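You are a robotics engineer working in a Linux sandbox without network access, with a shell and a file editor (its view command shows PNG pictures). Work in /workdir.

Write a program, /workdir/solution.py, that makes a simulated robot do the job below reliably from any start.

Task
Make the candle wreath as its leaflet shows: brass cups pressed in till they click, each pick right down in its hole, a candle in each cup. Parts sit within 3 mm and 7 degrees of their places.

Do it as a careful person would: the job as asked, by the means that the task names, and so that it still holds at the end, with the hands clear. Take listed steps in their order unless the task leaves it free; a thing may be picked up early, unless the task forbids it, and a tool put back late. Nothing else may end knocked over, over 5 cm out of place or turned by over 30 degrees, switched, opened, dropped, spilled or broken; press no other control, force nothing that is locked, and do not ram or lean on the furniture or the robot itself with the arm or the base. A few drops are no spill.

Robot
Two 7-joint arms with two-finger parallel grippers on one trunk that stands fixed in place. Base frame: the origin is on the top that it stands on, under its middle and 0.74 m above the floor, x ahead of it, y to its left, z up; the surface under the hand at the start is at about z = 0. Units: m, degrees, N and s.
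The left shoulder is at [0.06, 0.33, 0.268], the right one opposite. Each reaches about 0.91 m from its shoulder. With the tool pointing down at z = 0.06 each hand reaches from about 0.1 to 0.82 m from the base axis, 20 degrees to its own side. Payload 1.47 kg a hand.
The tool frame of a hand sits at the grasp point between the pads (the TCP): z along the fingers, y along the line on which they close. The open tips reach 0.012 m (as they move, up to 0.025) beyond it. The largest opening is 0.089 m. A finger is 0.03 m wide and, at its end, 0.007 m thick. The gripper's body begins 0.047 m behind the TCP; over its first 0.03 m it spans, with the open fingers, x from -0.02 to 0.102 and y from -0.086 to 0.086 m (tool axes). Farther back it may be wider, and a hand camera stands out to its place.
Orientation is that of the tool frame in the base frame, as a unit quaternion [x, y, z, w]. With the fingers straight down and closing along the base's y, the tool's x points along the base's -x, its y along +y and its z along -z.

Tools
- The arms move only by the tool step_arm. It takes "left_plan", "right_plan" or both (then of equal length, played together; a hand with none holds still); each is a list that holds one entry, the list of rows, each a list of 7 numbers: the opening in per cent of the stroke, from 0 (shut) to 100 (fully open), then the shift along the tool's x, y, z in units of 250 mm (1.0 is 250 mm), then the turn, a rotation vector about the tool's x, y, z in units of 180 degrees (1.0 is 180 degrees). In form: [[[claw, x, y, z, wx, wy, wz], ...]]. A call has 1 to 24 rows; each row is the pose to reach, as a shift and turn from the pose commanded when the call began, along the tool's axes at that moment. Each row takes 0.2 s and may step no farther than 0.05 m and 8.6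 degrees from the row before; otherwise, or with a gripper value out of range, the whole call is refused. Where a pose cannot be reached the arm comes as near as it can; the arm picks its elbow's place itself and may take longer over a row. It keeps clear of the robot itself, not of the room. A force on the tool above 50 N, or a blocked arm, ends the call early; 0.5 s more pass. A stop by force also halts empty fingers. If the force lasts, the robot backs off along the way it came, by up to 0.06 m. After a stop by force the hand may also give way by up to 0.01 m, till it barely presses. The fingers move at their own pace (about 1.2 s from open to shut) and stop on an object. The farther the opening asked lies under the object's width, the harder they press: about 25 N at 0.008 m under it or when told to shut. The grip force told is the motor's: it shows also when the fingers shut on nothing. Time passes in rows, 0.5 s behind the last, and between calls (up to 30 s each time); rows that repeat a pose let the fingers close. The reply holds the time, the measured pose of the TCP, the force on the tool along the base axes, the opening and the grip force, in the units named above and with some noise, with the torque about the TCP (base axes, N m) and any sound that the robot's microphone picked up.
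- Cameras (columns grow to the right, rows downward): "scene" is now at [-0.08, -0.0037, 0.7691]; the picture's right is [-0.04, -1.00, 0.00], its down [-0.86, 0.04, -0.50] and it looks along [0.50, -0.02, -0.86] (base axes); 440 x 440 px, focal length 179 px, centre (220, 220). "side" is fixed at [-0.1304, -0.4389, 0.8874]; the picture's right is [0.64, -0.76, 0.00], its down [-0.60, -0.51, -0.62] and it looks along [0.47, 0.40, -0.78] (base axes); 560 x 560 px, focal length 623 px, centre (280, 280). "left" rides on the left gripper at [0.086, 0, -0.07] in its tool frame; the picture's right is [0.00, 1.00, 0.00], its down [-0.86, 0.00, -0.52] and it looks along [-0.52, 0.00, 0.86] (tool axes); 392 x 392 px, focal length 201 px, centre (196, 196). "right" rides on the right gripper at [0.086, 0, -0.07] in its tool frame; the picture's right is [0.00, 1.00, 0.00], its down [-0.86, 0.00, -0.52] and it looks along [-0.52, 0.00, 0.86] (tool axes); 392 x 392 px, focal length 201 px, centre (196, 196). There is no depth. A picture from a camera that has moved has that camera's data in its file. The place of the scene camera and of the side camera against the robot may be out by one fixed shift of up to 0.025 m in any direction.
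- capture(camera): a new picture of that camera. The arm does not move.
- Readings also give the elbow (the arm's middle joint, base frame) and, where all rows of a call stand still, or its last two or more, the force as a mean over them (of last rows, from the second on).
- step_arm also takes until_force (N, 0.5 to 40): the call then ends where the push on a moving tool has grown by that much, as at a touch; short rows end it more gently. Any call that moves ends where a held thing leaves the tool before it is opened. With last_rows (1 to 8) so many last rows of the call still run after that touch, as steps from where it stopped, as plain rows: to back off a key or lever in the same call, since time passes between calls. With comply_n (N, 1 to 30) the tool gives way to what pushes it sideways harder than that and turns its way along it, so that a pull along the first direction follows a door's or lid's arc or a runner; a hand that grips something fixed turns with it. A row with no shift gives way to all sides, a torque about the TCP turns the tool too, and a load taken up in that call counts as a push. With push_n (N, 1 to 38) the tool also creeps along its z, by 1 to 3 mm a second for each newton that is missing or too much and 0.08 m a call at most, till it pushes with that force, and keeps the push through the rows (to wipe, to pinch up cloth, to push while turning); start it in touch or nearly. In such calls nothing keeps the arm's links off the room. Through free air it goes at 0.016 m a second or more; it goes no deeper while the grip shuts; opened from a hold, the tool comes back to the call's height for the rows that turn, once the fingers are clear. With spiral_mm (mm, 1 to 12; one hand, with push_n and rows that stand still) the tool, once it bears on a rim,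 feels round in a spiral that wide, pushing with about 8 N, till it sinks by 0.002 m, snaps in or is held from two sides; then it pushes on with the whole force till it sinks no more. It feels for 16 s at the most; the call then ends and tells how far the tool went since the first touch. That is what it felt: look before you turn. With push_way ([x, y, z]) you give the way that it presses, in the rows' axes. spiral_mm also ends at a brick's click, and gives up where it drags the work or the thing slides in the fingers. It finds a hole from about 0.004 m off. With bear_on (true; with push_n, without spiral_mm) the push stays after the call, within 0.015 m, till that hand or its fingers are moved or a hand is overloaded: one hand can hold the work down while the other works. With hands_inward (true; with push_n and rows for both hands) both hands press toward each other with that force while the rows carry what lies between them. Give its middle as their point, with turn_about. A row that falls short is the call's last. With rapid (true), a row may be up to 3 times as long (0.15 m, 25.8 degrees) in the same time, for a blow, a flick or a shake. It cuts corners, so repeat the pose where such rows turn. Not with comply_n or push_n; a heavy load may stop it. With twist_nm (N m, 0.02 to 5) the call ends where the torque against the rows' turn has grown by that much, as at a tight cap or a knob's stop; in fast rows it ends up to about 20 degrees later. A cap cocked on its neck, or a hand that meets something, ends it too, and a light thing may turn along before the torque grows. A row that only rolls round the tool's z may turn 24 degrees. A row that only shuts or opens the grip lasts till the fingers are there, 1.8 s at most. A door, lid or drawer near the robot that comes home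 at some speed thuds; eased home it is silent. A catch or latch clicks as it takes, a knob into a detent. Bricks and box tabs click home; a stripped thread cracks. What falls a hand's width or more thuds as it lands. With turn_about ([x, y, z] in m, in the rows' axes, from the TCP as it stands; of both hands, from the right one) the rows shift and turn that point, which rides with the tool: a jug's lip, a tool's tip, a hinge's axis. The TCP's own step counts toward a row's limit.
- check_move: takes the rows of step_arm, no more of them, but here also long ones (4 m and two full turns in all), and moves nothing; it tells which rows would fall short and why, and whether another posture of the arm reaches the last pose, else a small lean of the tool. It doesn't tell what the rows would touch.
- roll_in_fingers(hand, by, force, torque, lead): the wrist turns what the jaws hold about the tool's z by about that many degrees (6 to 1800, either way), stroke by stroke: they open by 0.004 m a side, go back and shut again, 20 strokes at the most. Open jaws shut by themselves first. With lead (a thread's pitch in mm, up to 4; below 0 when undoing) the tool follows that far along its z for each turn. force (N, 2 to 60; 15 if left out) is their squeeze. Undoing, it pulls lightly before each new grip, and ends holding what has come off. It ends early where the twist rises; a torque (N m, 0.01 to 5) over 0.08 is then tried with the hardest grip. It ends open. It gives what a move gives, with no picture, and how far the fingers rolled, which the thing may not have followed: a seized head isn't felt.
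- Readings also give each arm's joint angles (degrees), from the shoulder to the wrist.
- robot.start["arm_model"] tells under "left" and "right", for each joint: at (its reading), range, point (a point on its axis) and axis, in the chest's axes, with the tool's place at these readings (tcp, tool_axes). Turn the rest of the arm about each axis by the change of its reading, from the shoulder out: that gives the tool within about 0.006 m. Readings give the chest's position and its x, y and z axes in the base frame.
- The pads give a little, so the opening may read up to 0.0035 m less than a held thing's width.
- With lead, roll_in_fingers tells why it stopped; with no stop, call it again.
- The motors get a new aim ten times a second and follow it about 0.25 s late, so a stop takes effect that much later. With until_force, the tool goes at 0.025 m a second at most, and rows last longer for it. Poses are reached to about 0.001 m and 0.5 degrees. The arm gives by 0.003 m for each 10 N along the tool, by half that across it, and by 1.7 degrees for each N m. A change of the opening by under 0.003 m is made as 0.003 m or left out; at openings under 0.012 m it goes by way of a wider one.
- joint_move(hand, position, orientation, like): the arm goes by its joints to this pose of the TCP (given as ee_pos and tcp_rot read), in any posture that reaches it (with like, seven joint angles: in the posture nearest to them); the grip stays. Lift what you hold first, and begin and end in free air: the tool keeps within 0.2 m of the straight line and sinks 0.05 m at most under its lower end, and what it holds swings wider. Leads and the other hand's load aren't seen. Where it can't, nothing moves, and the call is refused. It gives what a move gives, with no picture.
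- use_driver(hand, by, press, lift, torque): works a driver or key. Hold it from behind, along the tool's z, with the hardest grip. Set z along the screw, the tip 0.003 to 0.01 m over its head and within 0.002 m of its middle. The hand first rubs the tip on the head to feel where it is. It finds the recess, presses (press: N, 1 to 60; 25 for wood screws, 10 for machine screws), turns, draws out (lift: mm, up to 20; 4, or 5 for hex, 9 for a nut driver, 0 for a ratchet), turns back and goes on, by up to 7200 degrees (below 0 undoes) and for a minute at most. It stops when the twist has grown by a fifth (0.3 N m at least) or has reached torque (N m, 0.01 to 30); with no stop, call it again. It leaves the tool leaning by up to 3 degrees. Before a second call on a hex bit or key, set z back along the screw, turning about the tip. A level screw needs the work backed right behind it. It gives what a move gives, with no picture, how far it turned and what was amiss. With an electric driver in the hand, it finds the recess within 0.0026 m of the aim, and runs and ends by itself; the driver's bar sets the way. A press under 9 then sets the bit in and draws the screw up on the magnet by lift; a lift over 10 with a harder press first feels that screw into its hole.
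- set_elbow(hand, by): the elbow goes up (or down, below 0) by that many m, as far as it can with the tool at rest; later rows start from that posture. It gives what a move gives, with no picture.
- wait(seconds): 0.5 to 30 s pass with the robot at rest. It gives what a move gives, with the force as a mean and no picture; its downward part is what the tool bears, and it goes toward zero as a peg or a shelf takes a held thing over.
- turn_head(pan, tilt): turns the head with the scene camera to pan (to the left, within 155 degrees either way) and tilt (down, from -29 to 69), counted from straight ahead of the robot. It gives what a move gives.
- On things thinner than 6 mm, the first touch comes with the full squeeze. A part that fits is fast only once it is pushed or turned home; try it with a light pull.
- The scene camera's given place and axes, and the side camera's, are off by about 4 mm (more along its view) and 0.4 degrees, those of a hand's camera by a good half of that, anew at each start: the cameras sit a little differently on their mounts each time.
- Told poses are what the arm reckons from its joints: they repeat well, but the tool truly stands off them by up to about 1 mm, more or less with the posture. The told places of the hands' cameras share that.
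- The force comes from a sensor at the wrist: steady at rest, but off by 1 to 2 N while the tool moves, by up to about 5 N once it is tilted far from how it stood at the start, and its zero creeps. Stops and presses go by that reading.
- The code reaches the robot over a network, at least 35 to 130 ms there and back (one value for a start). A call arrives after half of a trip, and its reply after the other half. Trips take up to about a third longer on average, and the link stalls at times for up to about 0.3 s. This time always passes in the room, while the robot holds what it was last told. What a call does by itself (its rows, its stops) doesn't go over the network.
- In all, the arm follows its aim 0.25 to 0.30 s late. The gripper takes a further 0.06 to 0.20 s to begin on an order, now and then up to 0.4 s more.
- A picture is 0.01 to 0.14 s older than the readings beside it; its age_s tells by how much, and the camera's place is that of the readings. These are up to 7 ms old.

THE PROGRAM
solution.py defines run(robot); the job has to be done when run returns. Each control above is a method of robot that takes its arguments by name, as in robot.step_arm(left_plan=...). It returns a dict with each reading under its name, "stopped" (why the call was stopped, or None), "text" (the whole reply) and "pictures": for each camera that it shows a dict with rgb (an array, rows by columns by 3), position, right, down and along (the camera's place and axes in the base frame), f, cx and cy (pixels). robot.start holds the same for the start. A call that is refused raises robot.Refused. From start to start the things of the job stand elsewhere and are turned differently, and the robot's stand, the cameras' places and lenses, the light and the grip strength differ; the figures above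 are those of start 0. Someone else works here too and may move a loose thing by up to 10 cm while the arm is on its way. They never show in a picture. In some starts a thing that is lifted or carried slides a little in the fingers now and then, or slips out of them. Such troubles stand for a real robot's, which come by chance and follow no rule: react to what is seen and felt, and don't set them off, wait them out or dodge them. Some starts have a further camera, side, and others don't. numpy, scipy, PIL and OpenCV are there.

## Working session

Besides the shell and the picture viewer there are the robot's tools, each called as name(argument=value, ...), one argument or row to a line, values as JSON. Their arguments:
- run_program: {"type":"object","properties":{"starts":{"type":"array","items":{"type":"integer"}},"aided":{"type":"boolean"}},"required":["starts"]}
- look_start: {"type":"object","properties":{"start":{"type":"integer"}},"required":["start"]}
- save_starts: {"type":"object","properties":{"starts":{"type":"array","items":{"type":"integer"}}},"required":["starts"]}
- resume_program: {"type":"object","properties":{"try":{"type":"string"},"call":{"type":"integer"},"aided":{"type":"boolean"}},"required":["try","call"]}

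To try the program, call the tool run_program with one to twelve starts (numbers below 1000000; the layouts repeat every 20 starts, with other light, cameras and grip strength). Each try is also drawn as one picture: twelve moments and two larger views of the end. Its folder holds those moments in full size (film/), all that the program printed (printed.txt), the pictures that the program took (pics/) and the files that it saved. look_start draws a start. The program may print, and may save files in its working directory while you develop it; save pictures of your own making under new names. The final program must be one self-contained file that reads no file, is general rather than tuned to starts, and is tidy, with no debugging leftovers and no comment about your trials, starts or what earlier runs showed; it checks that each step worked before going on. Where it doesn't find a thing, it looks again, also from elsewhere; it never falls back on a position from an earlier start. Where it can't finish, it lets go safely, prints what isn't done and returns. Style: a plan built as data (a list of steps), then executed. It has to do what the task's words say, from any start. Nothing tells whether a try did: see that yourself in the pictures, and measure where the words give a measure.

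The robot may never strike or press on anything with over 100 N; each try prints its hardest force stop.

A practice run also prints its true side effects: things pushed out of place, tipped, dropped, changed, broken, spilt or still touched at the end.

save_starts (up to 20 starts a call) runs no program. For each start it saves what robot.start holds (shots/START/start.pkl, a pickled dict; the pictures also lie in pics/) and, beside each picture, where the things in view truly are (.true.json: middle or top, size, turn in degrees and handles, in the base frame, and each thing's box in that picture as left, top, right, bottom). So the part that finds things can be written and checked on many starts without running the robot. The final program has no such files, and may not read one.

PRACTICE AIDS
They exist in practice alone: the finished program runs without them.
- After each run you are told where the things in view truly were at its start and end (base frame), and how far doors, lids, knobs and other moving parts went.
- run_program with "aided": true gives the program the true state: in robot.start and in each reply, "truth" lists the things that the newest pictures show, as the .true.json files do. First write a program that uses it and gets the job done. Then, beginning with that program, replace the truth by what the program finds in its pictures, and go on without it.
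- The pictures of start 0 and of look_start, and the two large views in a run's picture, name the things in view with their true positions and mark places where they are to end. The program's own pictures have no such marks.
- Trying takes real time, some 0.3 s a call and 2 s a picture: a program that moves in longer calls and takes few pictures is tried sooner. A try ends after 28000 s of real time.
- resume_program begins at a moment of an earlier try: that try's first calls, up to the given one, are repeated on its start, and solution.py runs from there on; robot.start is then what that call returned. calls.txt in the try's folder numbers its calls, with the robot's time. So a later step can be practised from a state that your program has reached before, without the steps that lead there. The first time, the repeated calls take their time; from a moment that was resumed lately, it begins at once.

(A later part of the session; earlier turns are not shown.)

run_program(
  starts=[20,22,23,24,25,26,27,29,30,31,32,33],
  aided=true,
)

```text
start 20: the program ran to its end; ended at 958 s after 540 calls; force stops 0; side effects: none; picture: runs/014_start20/film.png
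truly, at the start (base frame, m): red candle middle [0.435, -0.295, 0.055], turned -90.0 degrees; boxwood pick middle [0.225, -0.295, 0.045], turned -90.0 degrees; sunflower pick middle [0.365, -0.225, 0.039], turned -90.0 degrees; eucalyptus pick middle [0.295, -0.295, 0.045], turned -90.0 degrees; red candle middle [0.435, -0.225, 0.055], turned -90.0 degrees; boxwood pick middle [0.225, -0.225, 0.045], turned -90.0 degrees; check pompom pick middle [0.365, -0.295, 0.045], turned -90.0 degrees; eucalyptus pick middle [0.295, -0.225, 0.045], turned -90.0 degrees; red candle middle [0.435, 0.265, 0.055], turned -90.0 degrees; boxwood pick middle [0.225, 0.265, 0.045], turned -90.0 degrees; sunflower pick middle [0.365, 0.195, 0.039], turned -90.0 degrees; eucalyptus pick middle [0.295, 0.265, 0.045], turned -90.0 degrees; red candle middle [0.435, 0.195, 0.055], turned -90.0 degrees; boxwood pick middle [0.225, 0.195, 0.045], turned -90.0 degrees; check pompom pick middle [0.365, 0.265, 0.045], turned -90.0 degrees; eucalyptus pick middle [0.295, 0.195, 0.045], turned -90.0 degrees
truly, at the end (base frame, m): red candle middle [0.435, -0.295, 0.055], turned -90.0 degrees; boxwood pick middle [0.225, -0.295, 0.045], turned -90.0 degrees; sunflower pick middle [0.365, -0.225, 0.039], turned -90.0 degrees; eucalyptus pick middle [0.295, -0.295, 0.045], turned -90.0 degrees; red candle middle [0.435, -0.225, 0.055], turned -90.0 degrees; boxwood pick middle [0.225, -0.225, 0.045], turned -90.0 degrees; check pompom pick middle [0.313, -0.506, 0.014], turned 84.0 degrees; eucalyptus pick middle [0.295, -0.225, 0.045], turned -90.0 degrees; red candle middle [0.435, 0.265, 0.055], turned -90.0 degrees; boxwood pick middle [0.225, 0.265, 0.045], turned -90.0 degrees;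 sunflower pick middle [0.365, 0.195, 0.039], turned -90.0 degrees; eucalyptus pick middle [0.295, 0.265, 0.045], turned -90.0 degrees; red candle middle [0.435, 0.195, 0.055], turned -90.0 degrees; boxwood pick middle [0.225, 0.195, 0.045], turned -90.0 degrees; check pompom pick middle [0.365, 0.265, 0.045], turned -90.0 degrees; eucalyptus pick middle [0.295, 0.195, 0.045], turned -90.0 degrees

start 22: the program ran to its end; ended at 770 s after 407 calls; force stops 0; side effects: none; picture: runs/014_start22/film.png
truly, at the start (base frame, m): red candle middle [0.485, -0.245, 0.055], turned -90.0 degrees; boxwood pick middle [0.275, -0.245, 0.045], turned -90.0 degrees; sunflower pick middle [0.415, -0.175, 0.039], turned -90.0 degrees; eucalyptus pick middle [0.345, -0.245, 0.045], turned -90.0 degrees; red candle middle [0.485, -0.175, 0.055], turned -90.0 degrees; boxwood pick middle [0.275, -0.175, 0.045], turned -90.0 degrees; check pompom pick middle [0.415, -0.245, 0.045], turned -90.0 degrees; eucalyptus pick middle [0.345, -0.175, 0.045], turned -90.0 degrees; red candle middle [0.485, 0.315, 0.055], turned -90.0 degrees; boxwood pick middle [0.275, 0.315, 0.045], turned -90.0 degrees; sunflower pick middle [0.415, 0.245, 0.039], turned -90.0 degrees; eucalyptus pick middle [0.345, 0.315, 0.045], turned -90.0 degrees; red candle middle [0.485, 0.245, 0.055], turned -90.0 degrees; boxwood pick middle [0.275, 0.245, 0.045], turned -90.0 degrees; check pompom pick middle [0.415, 0.315, 0.045], turned -90.0 degrees; eucalyptus pick middle [0.345, 0.245, 0.045], turned -90.0 degrees
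truly, at the end (base frame, m): red candle middle [0.485, -0.245, 0.055], turned -90.0 degrees; boxwood pick middle [0.275, -0.245, 0.045], turned -90.0 degrees; sunflower pick middle [0.381, -0.475, 0.012], turned 179.0 degrees; eucalyptus pick middle [0.345, -0.245, 0.045], turned -90.0 degrees; red candle middle [0.485, -0.175, 0.055], turned -90.0 degrees; boxwood pick middle [0.275, -0.175, 0.045], turned -90.0 degrees; check pompom pick middle [0.415, -0.245, 0.045], turned -90.0 degrees; eucalyptus pick middle [0.345, -0.175, 0.045], turned -90.0 degrees; red candle middle [0.485, 0.315, 0.055], turned -90.0 degrees; boxwood pick middle [0.275, 0.315, 0.045], turned -90.0 degrees; sunflower pick middle [0.364, 0.534, 0.012], turned 53.0 degrees; eucalyptus pick middle [0.345, 0.315, 0.045], turned -90.0 degrees; red candle middle [0.485, 0.245, 0.055], turned -90.0 degrees; boxwood pick middle [0.275, 0.245, 0.045], turned -90.0 degrees; eucalyptus pick middle [0.345, 0.245, 0.045], turned -90.0 degrees; brass candle cup middle [0.47, -0.389, 0.018], turned 180.0 degrees

start 23: the program ran to its end; ended at 753 s after 417 calls; force stops 0; side effects: advent pompom0 is still touched; picture: runs/014_start23/film.png
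truly, at the start (base frame, m): red candle middle [0.435, -0.345, 0.055], turned -90.0 degrees; boxwood pick middle [0.225, -0.345, 0.045], turned -90.0 degrees; sunflower pick middle [0.365, -0.275, 0.039], turned -90.0 degrees; eucalyptus pick middle [0.295, -0.345, 0.045], turned -90.0 degrees; red candle middle [0.435, -0.275, 0.055], turned -90.0 degrees; boxwood pick middle [0.225, -0.275, 0.045], turned -90.0 degrees; check pompom pick middle [0.365, -0.345, 0.045], turned -90.0 degrees; eucalyptus pick middle [0.295, -0.275, 0.045], turned -90.0 degrees; red candle middle [0.435, 0.215, 0.055], turned -90.0 degrees; boxwood pick middle [0.225, 0.215, 0.045], turned -90.0 degrees; sunflower pick middle [0.365, 0.145, 0.039], turned -90.0 degrees; eucalyptus pick middle [0.295, 0.215, 0.045], turned -90.0 degrees; red candle middle [0.435, 0.145, 0.055], turned -90.0 degrees; boxwood pick middle [0.225, 0.145, 0.045], turned -90.0 degrees; check pompom pick middle [0.365, 0.215, 0.045], turned -90.0 degrees; eucalyptus pick middle [0.295, 0.145, 0.045], turned -90.0 degrees
truly, at the end (base frame, m): red candle middle [0.435, -0.345, 0.055], turned -90.0 degrees; sunflower pick middle [0.365, -0.275, 0.039], turned -90.0 degrees; eucalyptus pick middle [0.295, -0.345, 0.045], turned -90.0 degrees; red candle middle [0.435, -0.275, 0.055], turned -90.0 degrees; check pompom pick middle [0.315, -0.17, 0.065], turned 86.0 degrees; eucalyptus pick middle [0.295, -0.275, 0.045], turned -90.0 degrees; red candle middle [0.435, 0.215, 0.055], turned -90.0 degrees; boxwood pick middle [0.225, 0.215, 0.045], turned -90.0 degrees; sunflower pick middle [0.365, 0.145, 0.039], turned -90.0 degrees; eucalyptus pick middle [0.295, 0.215, 0.045], turned -90.0 degrees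; red candle middle [0.435, 0.145, 0.055], turned -90.0 degrees; boxwood pick middle [0.225, 0.145, 0.045], turned -90.0 degrees; check pompom pick middle [0.365, 0.215, 0.045], turned -90.0 degrees; eucalyptus pick middle [0.295, 0.145, 0.045], turned -90.0 degrees; brass candle cup middle [0.379, -0.48, 0.016], turned -24.0 degrees; brass candle cup middle [0.414, 0.352, 0.018], turned 10.0 degrees

start 24: the program ran to its end; ended at 722 s after 420 calls; force stops 0; side effects: none; picture: runs/014_start24/film.png
truly, at the start (base frame, m): red candle middle [0.485, -0.245, 0.055], turned -90.0 degrees; boxwood pick middle [0.275, -0.245, 0.045], turned -90.0 degrees; sunflower pick middle [0.415, -0.175, 0.039], turned -90.0 degrees; eucalyptus pick middle [0.345, -0.245, 0.045], turned -90.0 degrees; red candle middle [0.485, -0.175, 0.055], turned -90.0 degrees; boxwood pick middle [0.275, -0.175, 0.045], turned -90.0 degrees; check pompom pick middle [0.415, -0.245, 0.045], turned -90.0 degrees; eucalyptus pick middle [0.345, -0.175, 0.045], turned -90.0 degrees; red candle middle [0.485, 0.315, 0.055], turned -90.0 degrees; boxwood pick middle [0.275, 0.315, 0.045], turned -90.0 degrees; sunflower pick middle [0.415, 0.245, 0.039], turned -90.0 degrees; eucalyptus pick middle [0.345, 0.315, 0.045], turned -90.0 degrees; red candle middle [0.485, 0.245, 0.055], turned -90.0 degrees; boxwood pick middle [0.275, 0.245, 0.045], turned -90.0 degrees; check pompom pick middle [0.415, 0.315, 0.045], turned -90.0 degrees; eucalyptus pick middle [0.345, 0.245, 0.045], turned -90.0 degrees
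truly, at the end (base frame, m): red candle middle [0.485, -0.245, 0.055], turned -90.0 degrees; boxwood pick middle [0.275, -0.245, 0.045], turned -90.0 degrees; sunflower pick middle [0.415, -0.175, 0.039], turned -90.0 degrees; eucalyptus pick middle [0.345, -0.245, 0.045], turned -90.0 degrees; red candle middle [0.485, -0.175, 0.055], turned -90.0 degrees; boxwood pick middle [0.275, -0.175, 0.045], turned -90.0 degrees; check pompom pick middle [0.365, -0.453, 0.014], turned 74.0 degrees; eucalyptus pick middle [0.345, -0.175, 0.045], turned -90.0 degrees; red candle middle [0.485, 0.315, 0.055], turned -90.0 degrees; boxwood pick middle [0.275, 0.315, 0.045], turned -90.0 degrees; sunflower pick middle [0.415, 0.245, 0.039], turned -90.0 degrees; eucalyptus pick middle [0.345, 0.315, 0.045], turned -90.0 degrees; red candle middle [0.485, 0.245, 0.055], turned -90.0 degrees; boxwood pick middle [0.275, 0.245, 0.045], turned -90.0 degrees; check pompom pick middle [0.415, 0.315, 0.045], turned -90.0 degrees; eucalyptus pick middle [0.345, 0.245, 0.045], turned -90.0 degrees

start 25: the program ran to its end; ended at 748 s after 393 calls; force stops 0; side effects: none; picture: runs/014_start25/film.png
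truly, at the start (base frame, m): red candle middle [0.435, -0.395, 0.055], turned -90.0 degrees; boxwood pick middle [0.225, -0.395, 0.045], turned -90.0 degrees; sunflower pick middle [0.365, -0.325, 0.039], turned -90.0 degrees; eucalyptus pick middle [0.295, -0.395, 0.045], turned -90.0 degrees; red candle middle [0.435, -0.325, 0.055], turned -90.0 degrees; boxwood pick middle [0.225, -0.325, 0.045], turned -90.0 degrees; check pompom pick middle [0.365, -0.395, 0.045], turned -90.0 degrees; eucalyptus pick middle [0.295, -0.325, 0.045], turned -90.0 degrees; red candle middle [0.435, 0.165, 0.055], turned -90.0 degrees; boxwood pick middle [0.225, 0.165, 0.045], turned -90.0 degrees; sunflower pick middle [0.365, 0.095, 0.039], turned -90.0 degrees; eucalyptus pick middle [0.295, 0.165, 0.045], turned -90.0 degrees; red candle middle [0.435, 0.095, 0.055], turned -90.0 degrees; boxwood pick middle [0.225, 0.095, 0.045], turned -90.0 degrees; check pompom pick middle [0.365, 0.165, 0.045], turned -90.0 degrees; eucalyptus pick middle [0.295, 0.095, 0.045], turned -90.0 degrees
truly, at the end (base frame, m): red candle middle [0.435, -0.395, 0.055], turned -90.0 degrees; boxwood pick middle [0.225, -0.395, 0.045], turned -90.0 degrees; sunflower pick middle [0.31, -0.605, 0.012], turned 80.0 degrees; eucalyptus pick middle [0.295, -0.395, 0.045], turned -90.0 degrees; red candle middle [0.435, -0.325, 0.055], turned -90.0 degrees; boxwood pick middle [0.225, -0.325, 0.045], turned -90.0 degrees; check pompom pick middle [0.365, -0.395, 0.045], turned -90.0 degrees; eucalyptus pick middle [0.295, -0.325, 0.045], turned -90.0 degrees; red candle middle [0.435, 0.165, 0.055], turned -90.0 degrees; boxwood pick middle [0.225, 0.165, 0.045], turned -90.0 degrees; sunflower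 pick middle [0.319, 0.359, 0.012], turned -48.0 degrees; eucalyptus pick middle [0.295, 0.165, 0.045], turned -90.0 degrees; red candle middle [0.435, 0.095, 0.055], turned -90.0 degrees; boxwood pick middle [0.225, 0.095, 0.045], turned -90.0 degrees; check pompom pick middle [0.365, 0.165, 0.045], turned -90.0 degrees; eucalyptus pick middle [0.295, 0.095, 0.045], turned -90.0 degrees

start 26: the program ran to its end; ended at 751 s after 416 calls; force stops 0; side effects: none; picture: runs/014_start26/film.png
truly, at the start (base frame, m): red candle middle [0.485, -0.245, 0.055], turned -90.0 degrees; boxwood pick middle [0.275, -0.245, 0.045], turned -90.0 degrees; sunflower pick middle [0.415, -0.175, 0.039], turned -90.0 degrees; eucalyptus pick middle [0.345, -0.245, 0.045], turned -90.0 degrees; red candle middle [0.485, -0.175, 0.055], turned -90.0 degrees; boxwood pick middle [0.275, -0.175, 0.045], turned -90.0 degrees; check pompom pick middle [0.415, -0.245, 0.045], turned -90.0 degrees; eucalyptus pick middle [0.345, -0.175, 0.045], turned -90.0 degrees; red candle middle [0.485, 0.315, 0.055], turned -90.0 degrees; boxwood pick middle [0.275, 0.315, 0.045], turned -90.0 degrees; sunflower pick middle [0.415, 0.245, 0.039], turned -90.0 degrees; eucalyptus pick middle [0.345, 0.315, 0.045], turned -90.0 degrees; red candle middle [0.485, 0.245, 0.055], turned -90.0 degrees; boxwood pick middle [0.275, 0.245, 0.045], turned -90.0 degrees; check pompom pick middle [0.415, 0.315, 0.045], turned -90.0 degrees; eucalyptus pick middle [0.345, 0.245, 0.045], turned -90.0 degrees
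truly, at the end (base frame, m): red candle middle [0.485, -0.245, 0.055], turned -90.0 degrees; boxwood pick middle [0.275, -0.245, 0.045], turned -90.0 degrees; sunflower pick middle [0.379, -0.477, 0.012], turned 171.0 degrees; eucalyptus pick middle [0.345, -0.245, 0.045], turned -90.0 degrees; red candle middle [0.485, -0.175, 0.055], turned -90.0 degrees; boxwood pick middle [0.275, -0.175, 0.045], turned -90.0 degrees; check pompom pick middle [0.415, -0.245, 0.045], turned -90.0 degrees; eucalyptus pick middle [0.345, -0.175, 0.045], turned -90.0 degrees; red candle middle [0.485, 0.315, 0.055], turned -90.0 degrees; boxwood pick middle [0.275, 0.315, 0.045], turned -90.0 degrees; sunflower pick middle [0.369, 0.511, 0.012], turned -77.0 degrees; eucalyptus pick middle [0.345, 0.315, 0.045], turned -90.0 degrees; red candle middle [0.485, 0.245, 0.055], turned -90.0 degrees; boxwood pick middle [0.275, 0.245, 0.045], turned -90.0 degrees; check pompom pick middle [0.415, 0.315, 0.045], turned -90.0 degrees; eucalyptus pick middle [0.345, 0.245, 0.045], turned -90.0 degrees

start 27: the program ran to its end; ended at 732 s after 403 calls; force stops 0; side effects: none; picture: runs/014_start27/film.png
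truly, at the start (base frame, m): red candle middle [0.485, -0.245, 0.055], turned -90.0 degrees; boxwood pick middle [0.275, -0.245, 0.045], turned -90.0 degrees; sunflower pick middle [0.415, -0.175, 0.039], turned -90.0 degrees; eucalyptus pick middle [0.345, -0.245, 0.045], turned -90.0 degrees; red candle middle [0.485, -0.175, 0.055], turned -90.0 degrees; boxwood pick middle [0.275, -0.175, 0.045], turned -90.0 degrees; check pompom pick middle [0.415, -0.245, 0.045], turned -90.0 degrees; eucalyptus pick middle [0.345, -0.175, 0.045], turned -90.0 degrees; red candle middle [0.485, 0.315, 0.055], turned -90.0 degrees; boxwood pick middle [0.275, 0.315, 0.045], turned -90.0 degrees; sunflower pick middle [0.415, 0.245, 0.039], turned -90.0 degrees; eucalyptus pick middle [0.345, 0.315, 0.045], turned -90.0 degrees; red candle middle [0.485, 0.245, 0.055], turned -90.0 degrees; boxwood pick middle [0.275, 0.245, 0.045], turned -90.0 degrees; check pompom pick middle [0.415, 0.315, 0.045], turned -90.0 degrees; eucalyptus pick middle [0.345, 0.245, 0.045], turned -90.0 degrees
truly, at the end (base frame, m): red candle middle [0.485, -0.245, 0.055], turned -90.0 degrees; boxwood pick middle [0.275, -0.245, 0.045], turned -90.0 degrees; sunflower pick middle [0.4, -0.446, 0.012], turned -60.0 degrees; eucalyptus pick middle [0.345, -0.245, 0.045], turned -90.0 degrees; red candle middle [0.485, -0.175, 0.055], turned -90.0 degrees; boxwood pick middle [0.275, -0.175, 0.045], turned -90.0 degrees; check pompom pick middle [0.415, -0.245, 0.045], turned -90.0 degrees; eucalyptus pick middle [0.345, -0.175, 0.045], turned -90.0 degrees; red candle middle [0.485, 0.315, 0.055], turned -90.0 degrees; boxwood pick middle [0.275, 0.315, 0.045], turned -90.0 degrees; sunflower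 pick middle [0.47, 0.51, 0.012], turned 82.0 degrees; eucalyptus pick middle [0.345, 0.315, 0.045], turned -90.0 degrees; red candle middle [0.485, 0.245, 0.055], turned -90.0 degrees; boxwood pick middle [0.275, 0.245, 0.045], turned -90.0 degrees; check pompom pick middle [0.415, 0.315, 0.045], turned -90.0 degrees; eucalyptus pick middle [0.345, 0.245, 0.045], turned -90.0 degrees

start 29: the program ran to its end; ended at 828 s after 471 calls; force stops 0; side effects: none; picture: runs/014_start29/film.png
truly, at the start (base frame, m): red candle middle [0.485, -0.345, 0.055], turned -90.0 degrees; boxwood pick middle [0.275, -0.345, 0.045], turned -90.0 degrees; sunflower pick middle [0.415, -0.275, 0.039], turned -90.0 degrees; eucalyptus pick middle [0.345, -0.345, 0.045], turned -90.0 degrees; red candle middle [0.485, -0.275, 0.055], turned -90.0 degrees; boxwood pick middle [0.275, -0.275, 0.045], turned -90.0 degrees; check pompom pick middle [0.415, -0.345, 0.045], turned -90.0 degrees; eucalyptus pick middle [0.345, -0.275, 0.045], turned -90.0 degrees; red candle middle [0.485, 0.215, 0.055], turned -90.0 degrees; boxwood pick middle [0.275, 0.215, 0.045], turned -90.0 degrees; sunflower pick middle [0.415, 0.145, 0.039], turned -90.0 degrees; eucalyptus pick middle [0.345, 0.215, 0.045], turned -90.0 degrees; red candle middle [0.485, 0.145, 0.055], turned -90.0 degrees; boxwood pick middle [0.275, 0.145, 0.045], turned -90.0 degrees; check pompom pick middle [0.415, 0.215, 0.045], turned -90.0 degrees; eucalyptus pick middle [0.345, 0.145, 0.045], turned -90.0 degrees
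truly, at the end (base frame, m): red candle middle [0.485, -0.345, 0.055], turned -90.0 degrees; boxwood pick middle [0.275, -0.345, 0.045], turned -90.0 degrees; sunflower pick middle [0.415, -0.275, 0.039], turned -90.0 degrees; eucalyptus pick middle [0.345, -0.345, 0.045], turned -90.0 degrees; red candle middle [0.485, -0.275, 0.055], turned -90.0 degrees; boxwood pick middle [0.275, -0.275, 0.045], turned -90.0 degrees; check pompom pick middle [0.368, -0.555, 0.015], turned -96.0 degrees; eucalyptus pick middle [0.345, -0.275, 0.045], turned -90.0 degrees; red candle middle [0.485, 0.215, 0.055], turned -90.0 degrees; boxwood pick middle [0.275, 0.215, 0.045], turned -90.0 degrees; sunflower pick middle [0.415, 0.145, 0.039], turned -90.0 degrees; eucalyptus pick middle [0.345, 0.215, 0.045], turned -90.0 degrees; red candle middle [0.485, 0.145, 0.055], turned -90.0 degrees; boxwood pick middle [0.275, 0.145, 0.045], turned -90.0 degrees; check pompom pick middle [0.415, 0.215, 0.045], turned -90.0 degrees; eucalyptus pick middle [0.345, 0.145, 0.045], turned -90.0 degrees

start 30: the program ran to its end; ended at 804 s after 452 calls; force stops 0; side effects: none; picture: runs/014_start30/film.png
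truly, at the start (base frame, m): red candle middle [0.435, -0.295, 0.055], turned -90.0 degrees; boxwood pick middle [0.225, -0.295, 0.045], turned -90.0 degrees; sunflower pick middle [0.365, -0.225, 0.039], turned -90.0 degrees; eucalyptus pick middle [0.295, -0.295, 0.045], turned -90.0 degrees; red candle middle [0.435, -0.225, 0.055], turned -90.0 degrees; boxwood pick middle [0.225, -0.225, 0.045], turned -90.0 degrees; check pompom pick middle [0.365, -0.295, 0.045], turned -90.0 degrees; eucalyptus pick middle [0.295, -0.225, 0.045], turned -90.0 degrees; red candle middle [0.435, 0.265, 0.055], turned -90.0 degrees; boxwood pick middle [0.225, 0.265, 0.045], turned -90.0 degrees; sunflower pick middle [0.365, 0.195, 0.039], turned -90.0 degrees; eucalyptus pick middle [0.295, 0.265, 0.045], turned -90.0 degrees; red candle middle [0.435, 0.195, 0.055], turned -90.0 degrees; boxwood pick middle [0.225, 0.195, 0.045], turned -90.0 degrees; check pompom pick middle [0.365, 0.265, 0.045], turned -90.0 degrees; eucalyptus pick middle [0.295, 0.195, 0.045], turned -90.0 degrees
truly, at the end (base frame, m): red candle middle [0.435, -0.295, 0.055], turned -90.0 degrees; boxwood pick middle [0.225, -0.295, 0.045], turned -90.0 degrees; sunflower pick middle [0.365, -0.225, 0.039], turned -90.0 degrees; eucalyptus pick middle [0.295, -0.295, 0.045], turned -90.0 degrees; red candle middle [0.435, -0.225, 0.055], turned -90.0 degrees; boxwood pick middle [0.225, -0.225, 0.045], turned -90.0 degrees; check pompom pick middle [0.313, -0.504, 0.014], turned 111.0 degrees; eucalyptus pick middle [0.295, -0.225, 0.045], turned -90.0 degrees; red candle middle [0.435, 0.265, 0.055], turned -90.0 degrees; boxwood pick middle [0.225, 0.265, 0.045], turned -90.0 degrees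; sunflower pick middle [0.365, 0.195, 0.039], turned -90.0 degrees; eucalyptus pick middle [0.295, 0.265, 0.045], turned -90.0 degrees; red candle middle [0.435, 0.195, 0.055], turned -90.0 degrees; boxwood pick middle [0.225, 0.195, 0.045], turned -90.0 degrees; check pompom pick middle [0.365, 0.265, 0.045], turned -90.0 degrees; eucalyptus pick middle [0.295, 0.195, 0.045], turned -90.0 degrees

start 31: the program ran to its end; ended at 745 s after 379 calls; force stops 0; side effects: none; picture: runs/014_start31/film.png
truly, at the start (base frame, m): red candle middle [0.435, -0.195, 0.055], turned -90.0 degrees; boxwood pick middle [0.225, -0.195, 0.045], turned -90.0 degrees; sunflower pick middle [0.365, -0.125, 0.039], turned -90.0 degrees; eucalyptus pick middle [0.295, -0.195, 0.045], turned -90.0 degrees; red candle middle [0.435, -0.125, 0.055], turned -90.0 degrees; boxwood pick middle [0.225, -0.125, 0.045], turned -90.0 degrees; check pompom pick middle [0.365, -0.195, 0.045], turned -90.0 degrees; eucalyptus pick middle [0.295, -0.125, 0.045], turned -90.0 degrees; red candle middle [0.435, 0.365, 0.055], turned -90.0 degrees; boxwood pick middle [0.225, 0.365, 0.045], turned -90.0 degrees; sunflower pick middle [0.365, 0.295, 0.039], turned -90.0 degrees; eucalyptus pick middle [0.295, 0.365, 0.045], turned -90.0 degrees; red candle middle [0.435, 0.295, 0.055], turned -90.0 degrees; boxwood pick middle [0.225, 0.295, 0.045], turned -90.0 degrees; check pompom pick middle [0.365, 0.365, 0.045], turned -90.0 degrees; eucalyptus pick middle [0.295, 0.295, 0.045], turned -90.0 degrees
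truly, at the end (base frame, m): red candle middle [0.435, -0.195, 0.055], turned -90.0 degrees; boxwood pick middle [0.225, -0.195, 0.045], turned -90.0 degrees; sunflower pick middle [0.314, -0.395, 0.012], turned 52.0 degrees; eucalyptus pick middle [0.295, -0.195, 0.045], turned -90.0 degrees; red candle middle [0.435, -0.125, 0.055], turned -90.0 degrees; boxwood pick middle [0.225, -0.125, 0.045], turned -90.0 degrees; check pompom pick middle [0.365, -0.195, 0.045], turned -90.0 degrees; eucalyptus pick middle [0.295, -0.125, 0.045], turned -90.0 degrees; red candle middle [0.435, 0.365, 0.055], turned -90.0 degrees; boxwood pick middle [0.225, 0.365, 0.045], turned -90.0 degrees; sunflower pick middle [0.338, 0.559, 0.012], turned 80.0 degrees; eucalyptus pick middle [0.295, 0.365, 0.045], turned -90.0 degrees; red candle middle [0.435, 0.295, 0.055], turned -90.0 degrees; boxwood pick middle [0.225, 0.295, 0.045], turned -90.0 degrees; check pompom pick middle [0.365, 0.365, 0.045], turned -90.0 degrees; eucalyptus pick middle [0.295, 0.295, 0.045], turned -90.0 degrees

start 32: the program ran to its end; ended at 730 s after 407 calls; force stops 0; side effects: advent pompom0 is still touched; picture: runs/014_start32/film.png
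truly, at the start (base frame, m): red candle middle [0.485, -0.195, 0.055], turned -90.0 degrees; boxwood pick middle [0.275, -0.195, 0.045], turned -90.0 degrees; sunflower pick middle [0.415, -0.125, 0.039], turned -90.0 degrees; eucalyptus pick middle [0.345, -0.195, 0.045], turned -90.0 degrees; red candle middle [0.485, -0.125, 0.055], turned -90.0 degrees; boxwood pick middle [0.275, -0.125, 0.045], turned -90.0 degrees; check pompom pick middle [0.415, -0.195, 0.045], turned -90.0 degrees; eucalyptus pick middle [0.345, -0.125, 0.045], turned -90.0 degrees; red candle middle [0.485, 0.365, 0.055], turned -90.0 degrees; boxwood pick middle [0.275, 0.365, 0.045], turned -90.0 degrees; sunflower pick middle [0.415, 0.295, 0.039], turned -90.0 degrees; eucalyptus pick middle [0.345, 0.365, 0.045], turned -90.0 degrees; red candle middle [0.485, 0.295, 0.055], turned -90.0 degrees; boxwood pick middle [0.275, 0.295, 0.045], turned -90.0 degrees; check pompom pick middle [0.415, 0.365, 0.045], turned -90.0 degrees; eucalyptus pick middle [0.345, 0.295, 0.045], turned -90.0 degrees
truly, at the end (base frame, m): red candle middle [0.485, -0.195, 0.055], turned -90.0 degrees; sunflower pick middle [0.415, -0.125, 0.039], turned -90.0 degrees; eucalyptus pick middle [0.345, -0.195, 0.045], turned -90.0 degrees; red candle middle [0.485, -0.125, 0.055], turned -90.0 degrees; boxwood pick middle [0.275, -0.125, 0.045], turned -90.0 degrees; check pompom pick middle [0.376, -0.028, 0.065], turned 100.0 degrees; eucalyptus pick middle [0.345, -0.125, 0.045], turned -90.0 degrees; red candle middle [0.485, 0.365, 0.055], turned -90.0 degrees; boxwood pick middle [0.275, 0.365, 0.045], turned -90.0 degrees; sunflower pick middle [0.415, 0.295, 0.039], turned -90.0 degrees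; eucalyptus pick middle [0.345, 0.365, 0.045], turned -90.0 degrees; red candle middle [0.485, 0.295, 0.055], turned -90.0 degrees; boxwood pick middle [0.275, 0.295, 0.045], turned -90.0 degrees; check pompom pick middle [0.415, 0.365, 0.045], turned -90.0 degrees; eucalyptus pick middle [0.345, 0.295, 0.045], turned -90.0 degrees; brass candle cup middle [0.415, -0.265, 0.035], turned -90.0 degrees

start 33: the program ran to its end; ended at 741 s after 400 calls; force stops 0; side effects: advent pompom0 is still touched; picture: runs/014_start33/film.png
truly, at the start (base frame, m): red candle middle [0.485, -0.245, 0.055], turned -90.0 degrees; boxwood pick middle [0.275, -0.245, 0.045], turned -90.0 degrees; sunflower pick middle [0.415, -0.175, 0.039], turned -90.0 degrees; eucalyptus pick middle [0.345, -0.245, 0.045], turned -90.0 degrees; red candle middle [0.485, -0.175, 0.055], turned -90.0 degrees; boxwood pick middle [0.275, -0.175, 0.045], turned -90.0 degrees; check pompom pick middle [0.415, -0.245, 0.045], turned -90.0 degrees; eucalyptus pick middle [0.345, -0.175, 0.045], turned -90.0 degrees; red candle middle [0.485, 0.315, 0.055], turned -90.0 degrees; boxwood pick middle [0.275, 0.315, 0.045], turned -90.0 degrees; sunflower pick middle [0.415, 0.245, 0.039], turned -90.0 degrees; eucalyptus pick middle [0.345, 0.315, 0.045], turned -90.0 degrees; red candle middle [0.485, 0.245, 0.055], turned -90.0 degrees; boxwood pick middle [0.275, 0.245, 0.045], turned -90.0 degrees; check pompom pick middle [0.415, 0.315, 0.045], turned -90.0 degrees; eucalyptus pick middle [0.345, 0.245, 0.045], turned -90.0 degrees
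truly, at the end (base frame, m): red candle middle [0.485, -0.245, 0.055], turned -90.0 degrees; boxwood pick middle [0.275, -0.245, 0.045], turned -90.0 degrees; sunflower pick middle [0.415, -0.175, 0.039], turned -90.0 degrees; red candle middle [0.485, -0.175, 0.055], turned -90.0 degrees; boxwood pick middle [0.275, -0.175, 0.045], turned -90.0 degrees; check pompom pick middle [0.369, -0.07, 0.065], turned 76.0 degrees; eucalyptus pick middle [0.345, -0.175, 0.045], turned -90.0 degrees; red candle middle [0.485, 0.315, 0.055], turned -90.0 degrees; boxwood pick middle [0.275, 0.315, 0.045], turned -90.0 degrees; sunflower pick middle [0.415, 0.245, 0.039], turned -90.0 degrees; eucalyptus pick middle [0.345, 0.315, 0.045], turned -90.0 degrees; red candle middle [0.485, 0.245, 0.055], turned -90.0 degrees; boxwood pick middle [0.275, 0.245, 0.045], turned -90.0 degrees; check pompom pick middle [0.415, 0.315, 0.045], turned -90.0 degrees; eucalyptus pick middle [0.345, 0.245, 0.045], turned -90.0 degrees; brass candle cup middle [0.433, -0.364, 0.027], turned -41.0 degrees
```

```bash
cd /workdir; grep -h "RESULT" runs/014*/log.txt | sed 's/TRUE-est ([^)]*)//g' | cut -d' ' -f4- | sort | awk '{printf "%s | ", $0; if (NR%2==0) print ""}' | sed 's/before  tilt/t/g; s/after  tilt/->/g'; echo; grep -h "PRINT\|EXCEP" runs/014*/log.txt | cut -d' ' -f3- | sort | uniq -c; grep -c "seat None" runs/014*/log.txt | tr '\n' ' '
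```

```text
A pompo 0 d 2.3 ok True n 1 time 9 before   tilt 0 after   tilt 1 | A pompo 0 d 2.8 ok True n 1 time 12 before   tilt 1 after   tilt 2 | 
A pompo 0 d 3.2 ok True n 1 time 8 before   tilt 1 after   tilt 4 | A pompo 0 d 3.3 ok False n 7 time 50 before   tilt 2 after   tilt 27 | 
A pompo 0 d 3.3 ok True n 1 time 9 before   tilt 1 after   tilt 3 | A pompo 0 d 3.5 ok False n 1 time 9 before   tilt 2 after   tilt 2 | 
A pompo 0 d 4.1 ok True n 6 time 45 before   tilt 1 after   tilt 32 | A pompo 0 d 4.2 ok False n 4 time 30 before   tilt 1 after   tilt 27 | 
A pompo 0 d 4.2 ok True n 1 time 9 before   tilt 2 after   tilt 3 | A pompo 0 d 4.3 ok False n 7 time 53 before   tilt 1 after   tilt 26 | 
A pompo 0 d 4.8 ok False n 7 time 53 before   tilt 2 after   tilt 22 | A pompo 1 d 2.7 ok False n 6 time 45 before   tilt 1 after   tilt 20 | 
A pompo 1 d 3.4 ok False n 6 time 43 before   tilt 4 after   tilt 27 | A pompo 1 d 3.8 ok True n 1 time 9 before   tilt 2 after   tilt 3 | 
A pompo 1 d 4.3 ok False n 19 time 139 before   tilt 3 after   tilt 7 | A pompo 1 d 5.2 ok False n 14 time 100 before   tilt 0 after   tilt 26 | 
A pompo 1 d 5.3 ok True n 7 time 52 before   tilt 0 after   tilt 0 | A pompo 2 d 2.6 ok True n 1 time 10 before   tilt 0 after   tilt 2 | 
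A sunfl 0 d 3.3 ok True n 1 time 8 before   tilt 4 after   tilt 4 | A sunfl 0 d 3.8 ok True n 5 time 39 before   tilt 2 after   tilt 5 | 
A sunfl 0 d 3.9 ok True n 6 time 44 before   tilt 1 after   tilt 1 | A sunfl 1 d 2.1 ok True n 1 time 8 before   tilt 3 after   tilt 2 | 
A sunfl 1 d 2.8 ok True n 1 time 8 before   tilt 2 after   tilt 4 | A sunfl 1 d 3.1 ok True n 4 time 29 before   tilt 3 after   tilt 3 | 
A sunfl 1 d 5.3 ok True n 12 time 92 before   tilt 1 after   tilt 1 | A sunfl 2 d 2.2 ok True n 1 time 10 before   tilt 2 after   tilt 2 | 
A sunfl 2 d 2.8 ok True n 1 time 8 before   tilt 3 after   tilt 3 | A sunfl 2 d 4.0 ok True n 3 time 24 before   tilt 1 after   tilt 1 | 
A sunfl 2 d 4.1 ok True n 4 time 29 before   tilt 4 after   tilt 2 | A sunfl 2 d 5.3 ok True n 2 time 15 before   tilt 1 after   tilt 1 | 
B pompo 0 d 2.4 ok True n 1 time 11 before   tilt 1 after   tilt 0 | B pompo 0 d 3.0 ok True n 1 time 11 before   tilt 1 after   tilt 2 | 
B pompo 0 d 3.9 ok True n 1 time 10 before   tilt 1 after   tilt 4 | B pompo 0 d 4.1 ok True n 3 time 20 before   tilt 2 after   tilt 2 | 
B pompo 0 d 4.2 ok True n 12 time 49 before   tilt 3 after   tilt 3 | B pompo 0 d 4.5 ok True n 18 time 71 before   tilt 2 after   tilt 2 | 
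B pompo 1 d 3.1 ok True n 7 time 32 before   tilt 3 after   tilt 5 | B pompo 1 d 3.4 ok True n 1 time 11 before   tilt 2 after   tilt 2 | 
B pompo 1 d 5.1 ok True n 6 time 31 before   tilt 0 after   tilt 1 | B pompo 1 d 5.5 ok True n 5 time 26 before   tilt 3 after   tilt 4 | 
B pompo 2 d 2.4 ok False n 19 time 74 before   tilt 4 after   tilt 9 | B pompo 2 d 2.6 ok True n 17 time 67 before   tilt 2 after   tilt 5 | 
B pompo 2 d 4.4 ok True n 1 time 9 before   tilt 1 after   tilt 1 | B pompo 2 d 4.5 ok True n 18 time 70 before   tilt 2 after   tilt 2 | 
B pompo 2 d 5.4 ok True n 7 time 34 before   tilt 0 after   tilt 0 | B pompo 2 d 5.5 ok True n 19 time 74 before   tilt 2 after   tilt 2 | 
B sunfl 0 d 3.7 ok True n 12 time 56 before   tilt 1 after   tilt 1 | B sunfl 0 d 3.8 ok True n 7 time 34 before   tilt 2 after   tilt 0 | 
B sunfl 0 d 4.3 ok False n 19 time 76 before   tilt 2 after   tilt 13 | B sunfl 0 d 4.4 ok True n 5 time 26 before   tilt 2 after   tilt 2 | 
B sunfl 1 d 2.3 ok True n 1 time 9 before   tilt 1 after   tilt 1 | B sunfl 1 d 2.4 ok True n 4 time 24 before   tilt 4 after   tilt 1 | 
B sunfl 1 d 4.3 ok True n 1 time 10 before   tilt 2 after   tilt 1 | B sunfl 1 d 4.4 ok True n 3 time 19 before   tilt 2 after   tilt 3 | 
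B sunfl 2 d 2.8 ok True n 6 time 30 before   tilt 4 after   tilt 3 | B sunfl 2 d 2.9 ok True n 2 time 17 before   tilt 3 after   tilt 3 | 
B sunfl 2 d 5.5 ok False n 19 time 74 before   tilt 5 after   tilt 10 | C pompo 0 d 2.7 ok True n 4 time 31 before   tilt 4 after   tilt 3 | 
C pompo 0 d 3.6 ok True n 5 time 37 before   tilt 1 after   tilt 5 | C pompo 0 d 5.3 ok True n 4 time 30 before   tilt 1 after   tilt 2 | 
C pompo 0 d 5.5 ok True n 8 time 66 before   tilt 1 after   tilt 1 | C pompo 1 d 2.1 ok True n 1 time 9 before   tilt 2 after   tilt 2 | 
C pompo 1 d 3.2 ok False n 11 time 83 before   tilt 2 after   tilt 24 | C pompo 1 d 3.5 ok True n 7 time 52 before   tilt 2 after   tilt 2 | 
C pompo 1 d 3.6 ok True n 10 time 75 before   tilt 3 after   tilt 3 | C pompo 1 d 3.6 ok True n 6 time 46 before   tilt 1 after   tilt 1 | 
C pompo 1 d 3.9 ok True n 6 time 45 before   tilt 2 after   tilt 1 | C pompo 1 d 4.0 ok True n 17 time 124 before   tilt 2 after   tilt 1 | 
C pompo 1 d 4.2 ok False n 19 time 137 before   tilt 2 after   tilt 8 | C pompo 1 d 4.2 ok True n 2 time 17 before   tilt 0 after   tilt 2 | 
C pompo 1 d 4.6 ok False n 3 time 22 before   tilt 3 after   tilt 22 | C pompo 1 d 4.6 ok True n 2 time 13 before   tilt 4 after   tilt 1 | 
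C pompo 2 d 3.7 ok False n 15 time 112 before   tilt 3 after   tilt 24 | C pompo 2 d 3.9 ok False n 1 time 8 before   tilt 2 after   tilt 2 | 
C pompo 2 d 4.5 ok True n 2 time 19 before   tilt 3 after   tilt 2 | C pompo 2 d 5.0 ok True n 1 time 8 before   tilt 48 after   tilt 49 | 
C pompo 2 d 5.3 ok False n 19 time 141 before   tilt 5 after   tilt 8 | C sunfl 0 d 2.1 ok False n 10 time 79 before   tilt 3 after   tilt 31 | 
C sunfl 0 d 3.0 ok False n 19 time 145 before   tilt 2 after   tilt 6 | C sunfl 0 d 3.1 ok False n 17 time 132 before   tilt 4 after   tilt 8 | 
C sunfl 0 d 5.0 ok True n 1 time 10 before   tilt 4 after   tilt 5 | C sunfl 0 d 5.2 ok True n 10 time 75 before   tilt 3 after   tilt 3 | 
C sunfl 0 d 5.2 ok True n 5 time 43 before   tilt 3 after   tilt 2 | C sunfl 1 d 2.2 ok True n 1 time 10 before   tilt 1 after   tilt 1 | 
C sunfl 1 d 5.2 ok True n 2 time 21 before   tilt 2 after   tilt 3 | C sunfl 2 d 2.4 ok True n 6 time 45 before   tilt 1 after   tilt 2 | 
C sunfl 2 d 4.5 ok True n 5 time 39 before   tilt 2 after   tilt 2 | D pompo 0 d 2.2 ok True n 1 time 8 before   tilt 1 after   tilt 1 | 
D pompo 0 d 2.3 ok True n 1 time 10 before   tilt 2 after   tilt 2 | D pompo 0 d 2.6 ok True n 1 time 12 before   tilt 1 after   tilt 0 | 
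D pompo 0 d 2.6 ok True n 1 time 8 before   tilt 2 after   tilt 2 | D pompo 0 d 3.1 ok True n 6 time 46 before   tilt 2 after   tilt 1 | 
D pompo 0 d 3.2 ok True n 1 time 10 before   tilt 2 after   tilt 2 | D pompo 0 d 4.6 ok True n 3 time 22 before   tilt 1 after   tilt 1 | 
D pompo 0 d 4.9 ok True n 2 time 16 before   tilt 1 after   tilt 3 | D pompo 0 d 5.1 ok True n 4 time 34 before   tilt 3 after   tilt 4 | 
D pompo 1 d 2.2 ok True n 6 time 49 before   tilt 3 after   tilt 4 | D pompo 1 d 2.6 ok True n 1 time 13 before   tilt 5 after   tilt 4 | 
D pompo 1 d 3.4 ok True n 7 time 53 before   tilt 1 after   tilt 1 | D pompo 1 d 5.4 ok True n 1 time 15 before   tilt 33 after   tilt 48 | 
D pompo 2 d 2.4 ok True n 3 time 22 before   tilt 1 after   tilt 1 | D pompo 2 d 3.8 ok True n 10 time 79 before   tilt 3 after   tilt 3 | 
D pompo 2 d 3.8 ok True n 2 time 20 before   tilt 2 after   tilt 2 | D pompo 2 d 4.6 ok True n 2 time 17 before   tilt 6 after   tilt 4 | 
D pompo 2 d 4.7 ok True n 8 time 60 before   tilt 2 after   tilt 3 | D pompo 2 d 5.2 ok True n 18 time 132 before   tilt 2 after   tilt 1 | 
D sunfl 0 d 2.1 ok True n 1 time 8 before   tilt 2 after   tilt 3 | D sunfl 0 d 2.4 ok True n 4 time 37 before   tilt 1 after   tilt 1 | 
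D sunfl 0 d 2.9 ok True n 5 time 44 before   tilt 1 after   tilt 1 | D sunfl 0 d 3.8 ok True n 5 time 44 before   tilt 2 after   tilt 2 | 
D sunfl 1 d 3.1 ok True n 6 time 44 before   tilt 5 after   tilt 5 | D sunfl 1 d 3.5 ok True n 13 time 98 before   tilt 3 after   tilt 5 | 
D sunfl 1 d 3.5 ok True n 5 time 40 before   tilt 1 after   tilt 1 | D sunfl 2 d 3.6 ok True n 1 time 10 before   tilt 1 after   tilt 1 | 
D sunfl 2 d 3.9 ok True n 2 time 16 before   tilt 2 after   tilt 1 | D sunfl 2 d 5.5 ok True n 12 time 92 before   tilt 1 after   tilt 0 | 

     21 PRINT Setback: no hole.
      1 PRINT Setback: the right arm was stopped on its way.
runs/014_start20/log.txt:0 runs/014_start22/log.txt:0 runs/014_start23/log.txt:0 runs/014_start24/log.txt:0 runs/014_start25/log.txt:0 runs/014_start26/log.txt:0 runs/014_start27/log.txt:0 runs/014_start29/log.txt:0 runs/014_start30/log.txt:0 runs/014_start31/log.txt:0 runs/014_start32/log.txt:0 runs/014_start33/log.txt:0 
```

```bash
cd /workdir; grep -B5 "ok False n 1 " runs/014*/log.txt | cut -c10-190; grep -B6 -A8 "stopped on its way" runs/014*/log.txt | cut -c10-230; grep -B9 "RESULT D pompo 0 d 5.1\|RESULT D sunfl 0 d 2.4" runs/014*/log.txt | cut -c10-150
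```

```text
start23/log.txt-[327 584] grip right opening 0.0366 skew 36 lean 35 depth 7.4 F [-1.3, -0.3, 0.5]
start23/log.txt-[331 590] hand moved (3.7 -0.3 -4.7) tilt 0.2 0.97 0.76 op 0.0366  TRUE-est (0.4 1.1 -6.1) tilt 2
start23/log.txt-[331 590] seat (-1.6 -1.9) yaw -1.02
start23/log.txt-[333 596] touch at (0.7 0.5 22.9) F [1.4, 1.0, 1.1] True
start23/log.txt-[334 600] wiggle at (1.3 -0.3 13.4) F [4.5, 0.0, 2.1] False
start23/log.txt:[335 600] RESULT A pompo 0 d 3.5 ok False n 1 time 9 before  TRUE-est (0.4 1.1 -6.1) tilt 2 after  TRUE-est (0.3 1.4 -7.1) tilt 2

start29/log.txt-[276 467] hand moved (0.2 -0.0 0.0) tilt 0.1 0.97 0.68 op 0.0355  TRUE-est (-0.1 -1.4 -7.5) tilt 2
start29/log.txt-[276 467] seat (-1.7 0.7) yaw -0.19
start29/log.txt-[277 471]    ! step_arm 6 heard None stopped stopped in row 6 (right hand): the force on the tool changed by as much as was asked; the commanded pose now l
start29/log.txt-[277 471] touch at (0.6 -0.0 25.0) F [4.8, 2.4, 2.0] True
start29/log.txt-[278 475] wiggle at (2.2 -0.3 19.8) F [7.8, 2.1, 2.6] False
start29/log.txt:[279 475] RESULT C pompo 2 d 3.9 ok False n 1 time 8 before  TRUE-est (-0.1 -1.4 -7.5) tilt 2 after  TRUE-est (-0.1 -1.6 -7.6) tilt 2
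start31/log.txt-[365 712] hand moved (-1.2 0.1 -1.6) tilt 0.6 0.00 0.00 op 0.0376  TRUE-est (-0.5 -0.3 -1.0) tilt 3
start31/log.txt-[365 712] seat (-0.3 -0.3) yaw 1.01
start31/log.txt-[367 721] touch at (-0.6 -0.1 -0.9) F [-0.8, -0.7, 1.2] True
start31/log.txt-[368 721] RESULT A sunfl 2 d 2.8 ok True n 1 time 8 before  TRUE-est (-0.7 -0.4 1.0) tilt 3 after  TRUE-est (-0.2 -0.3 0.9) tilt 3
start31/log.txt-[375 738] lay (-25.6 -475.5 7.4) az-29 el20.2 off -0.2 lean 34 F [0.0, -0.3, 1.2]
start31/log.txt-[379 744]    ! joint_move None heard None stopped stopped (right hand): the arm was blocked; the commanded pose is now the measured one
start31/log.txt:[379 744] PRINT Setback: the right arm was stopped on its way.
start20/log.txt-[227 402] touch at (0.1 0.5 25.0) F [0.5, 0.5, 0.0] True
start20/log.txt-[228 406] wiggle at (-0.3 0.6 24.9) F [0.6, -0.2, 3.5] False
start20/log.txt-[231 409] touch at (-1.7 -3.1 25.0) F [0.5, 0.1, -0.3] True
start20/log.txt-[232 413] wiggle at (-1.9 -3.9 25.0) F [0.9, 0.6, 0.6] False
start20/log.txt-[235 417] touch at (-3.8 -0.5 24.9) F [0.3, 0.5, 0.2] True
start20/log.txt-[236 420] wiggle at (-3.6 -0.5 24.8) F [0.9, 0.2, 2.9] False
start20/log.txt-[239 424] touch at (-1.7 3.2 24.6) F [0.3, 0.0, 0.0] True
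start20/log.txt-[240 428] wiggle at (-1.6 2.8 12.2) F [1.4, 0.2, 0.1] False
start20/log.txt-[241 432] wiggle at (-1.7 3.9 7.1) F [-1.0, -1.7, 6.2] False
start20/log.txt:[242 432] RESULT D pompo 0 d 5.1 ok True n 4 time 34 before  TRUE-est (-1.0 -0.1 -7.8) tilt 3 after  TRUE-est (-1.0 -0.7 -7.0

start31/log.txt-[181 346] touch at (0.7 0.5 15.6) F [-0.3, 0.1, 1.0] True
start31/log.txt-[182 350] wiggle at (0.5 -0.6 15.7) F [-0.1, -0.5, 3.8] False
start31/log.txt-[185 353] touch at (-2.2 -3.1 15.8) F [0.0, -0.1, 1.3] True
start31/log.txt-[186 357] wiggle at (-2.0 -3.6 15.7) F [-0.1, -0.9, 4.0] False
start31/log.txt-[189 361] touch at (-3.5 0.1 15.4) F [-0.1, 0.1, 1.3] True
start31/log.txt-[190 365] wiggle at (-3.5 -0.3 15.4) F [-0.9, -0.8, 3.9] False
start31/log.txt-[193 369] touch at (-1.5 2.4 15.6) F [-0.3, 0.0, 0.9] True
start31/log.txt-[194 373] wiggle at (-0.2 2.9 13.8) F [3.0, 0.2, 3.8] False
start31/log.txt-[195 377] wiggle at (-0.3 3.1 -2.2) F [2.5, -1.3, 6.8] False
start31/log.txt:[196 377] RESULT D sunfl 0 d 2.4 ok True n 4 time 37 before  TRUE-est (-0.2 0.4 2.2) tilt 1 after  TRUE-est (-0.0 0.1 2.2) ti
```

```bash
cd /workdir; grep -n "^\[37[0-9] \|^\[38[0-9] " runs/014_start31/moves.txt | cut -c1-220; tail -5 runs/014_start31/log.txt | cut -c1-200; grep -l "blocked" runs/01[234]*/log.txt; grep -h "commanded pose now l" runs/014*/log.txt | head -1; sed -n '374,379p' runs/014_start31/calls.txt
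```

```text
173:[370 723] jump right to (334.6 -23.0 150.8) like [ 34  -7   1 142  44  48  -3] [0.9604, 0.0556, -0.1012, -0.2534]
174:[370 723]    got (335.2 -23.1 150.4) [ 34  -7   2 142  44  48  -3] 
175:[371 726] jump right to (388.1 -200.1 153.2) like [  8  -4   1 135  24  68 -85] [0.7428, 0.626, -0.0157, -0.2368]
176:[371 726]    got (388.2 -200.2 153.2) [ 11  -4  -2 135  24  68 -85] 
177:[372 728] jump right to (338.4 -408.1 175.2) like [ -19   -2    0  128    3   88 -167] [0.2731, 0.916, 0.0418, -0.291]
178:[372 728]    got (339.0 -408.6 175.1) [  -1   -2  -17  128    3   88 -166] 
179:[373 731] jump right to (338.4 -408.1 81.9) like [ -18    8    0  134    4   72 -167] [0.2731, 0.916, 0.0418, -0.291]
180:[373 731]    got (338.2 -408.2 81.4) [ -18    8    0  134    4   72 -167] 
181:[379 743] jump right to (333.0 -400.9 97.9) like [-15 -25   0 164   0  40 -75] [0.866, 0.5, 0.0, 0.0]
182:[379 743]    got (376.3 -422.6 94.1) [ -18   12    0  126    4   76 -165] stopped (right hand): the arm was blocked; the commanded pose is now the measured one
[367 721] touch at (-0.6 -0.1 -0.9) F [-0.8, -0.7, 1.2] True
[368 721] RESULT A sunfl 2 d 2.8 ok True n 1 time 8 before  TRUE-est (-0.7 -0.4 1.0) tilt 3 after  TRUE-est (-0.2 -0.3 0.9) tilt 3
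[375 738] lay (-25.6 -475.5 7.4) az-29 el20.2 off -0.2 lean 34 F [0.0, -0.3, 1.2]
[379 744]    ! joint_move None heard None stopped stopped (right hand): the arm was blocked; the commanded pose is now the measured one
[379 744] PRINT Setback: the right arm was stopped on its way.
runs/012_start35/log.txt
runs/014_start31/log.txt
[227 402]    ! step_arm 6 heard None stopped stopped in row 6 (right hand): the force on the tool changed by as much as was asked; the commanded pose now l
374 734.6 s step_arm
375 738.1 s step_arm
376 739.3 s step_arm
377 741.9 s step_arm
378 743.3 s step_arm
379 744.5 s joint_move
```

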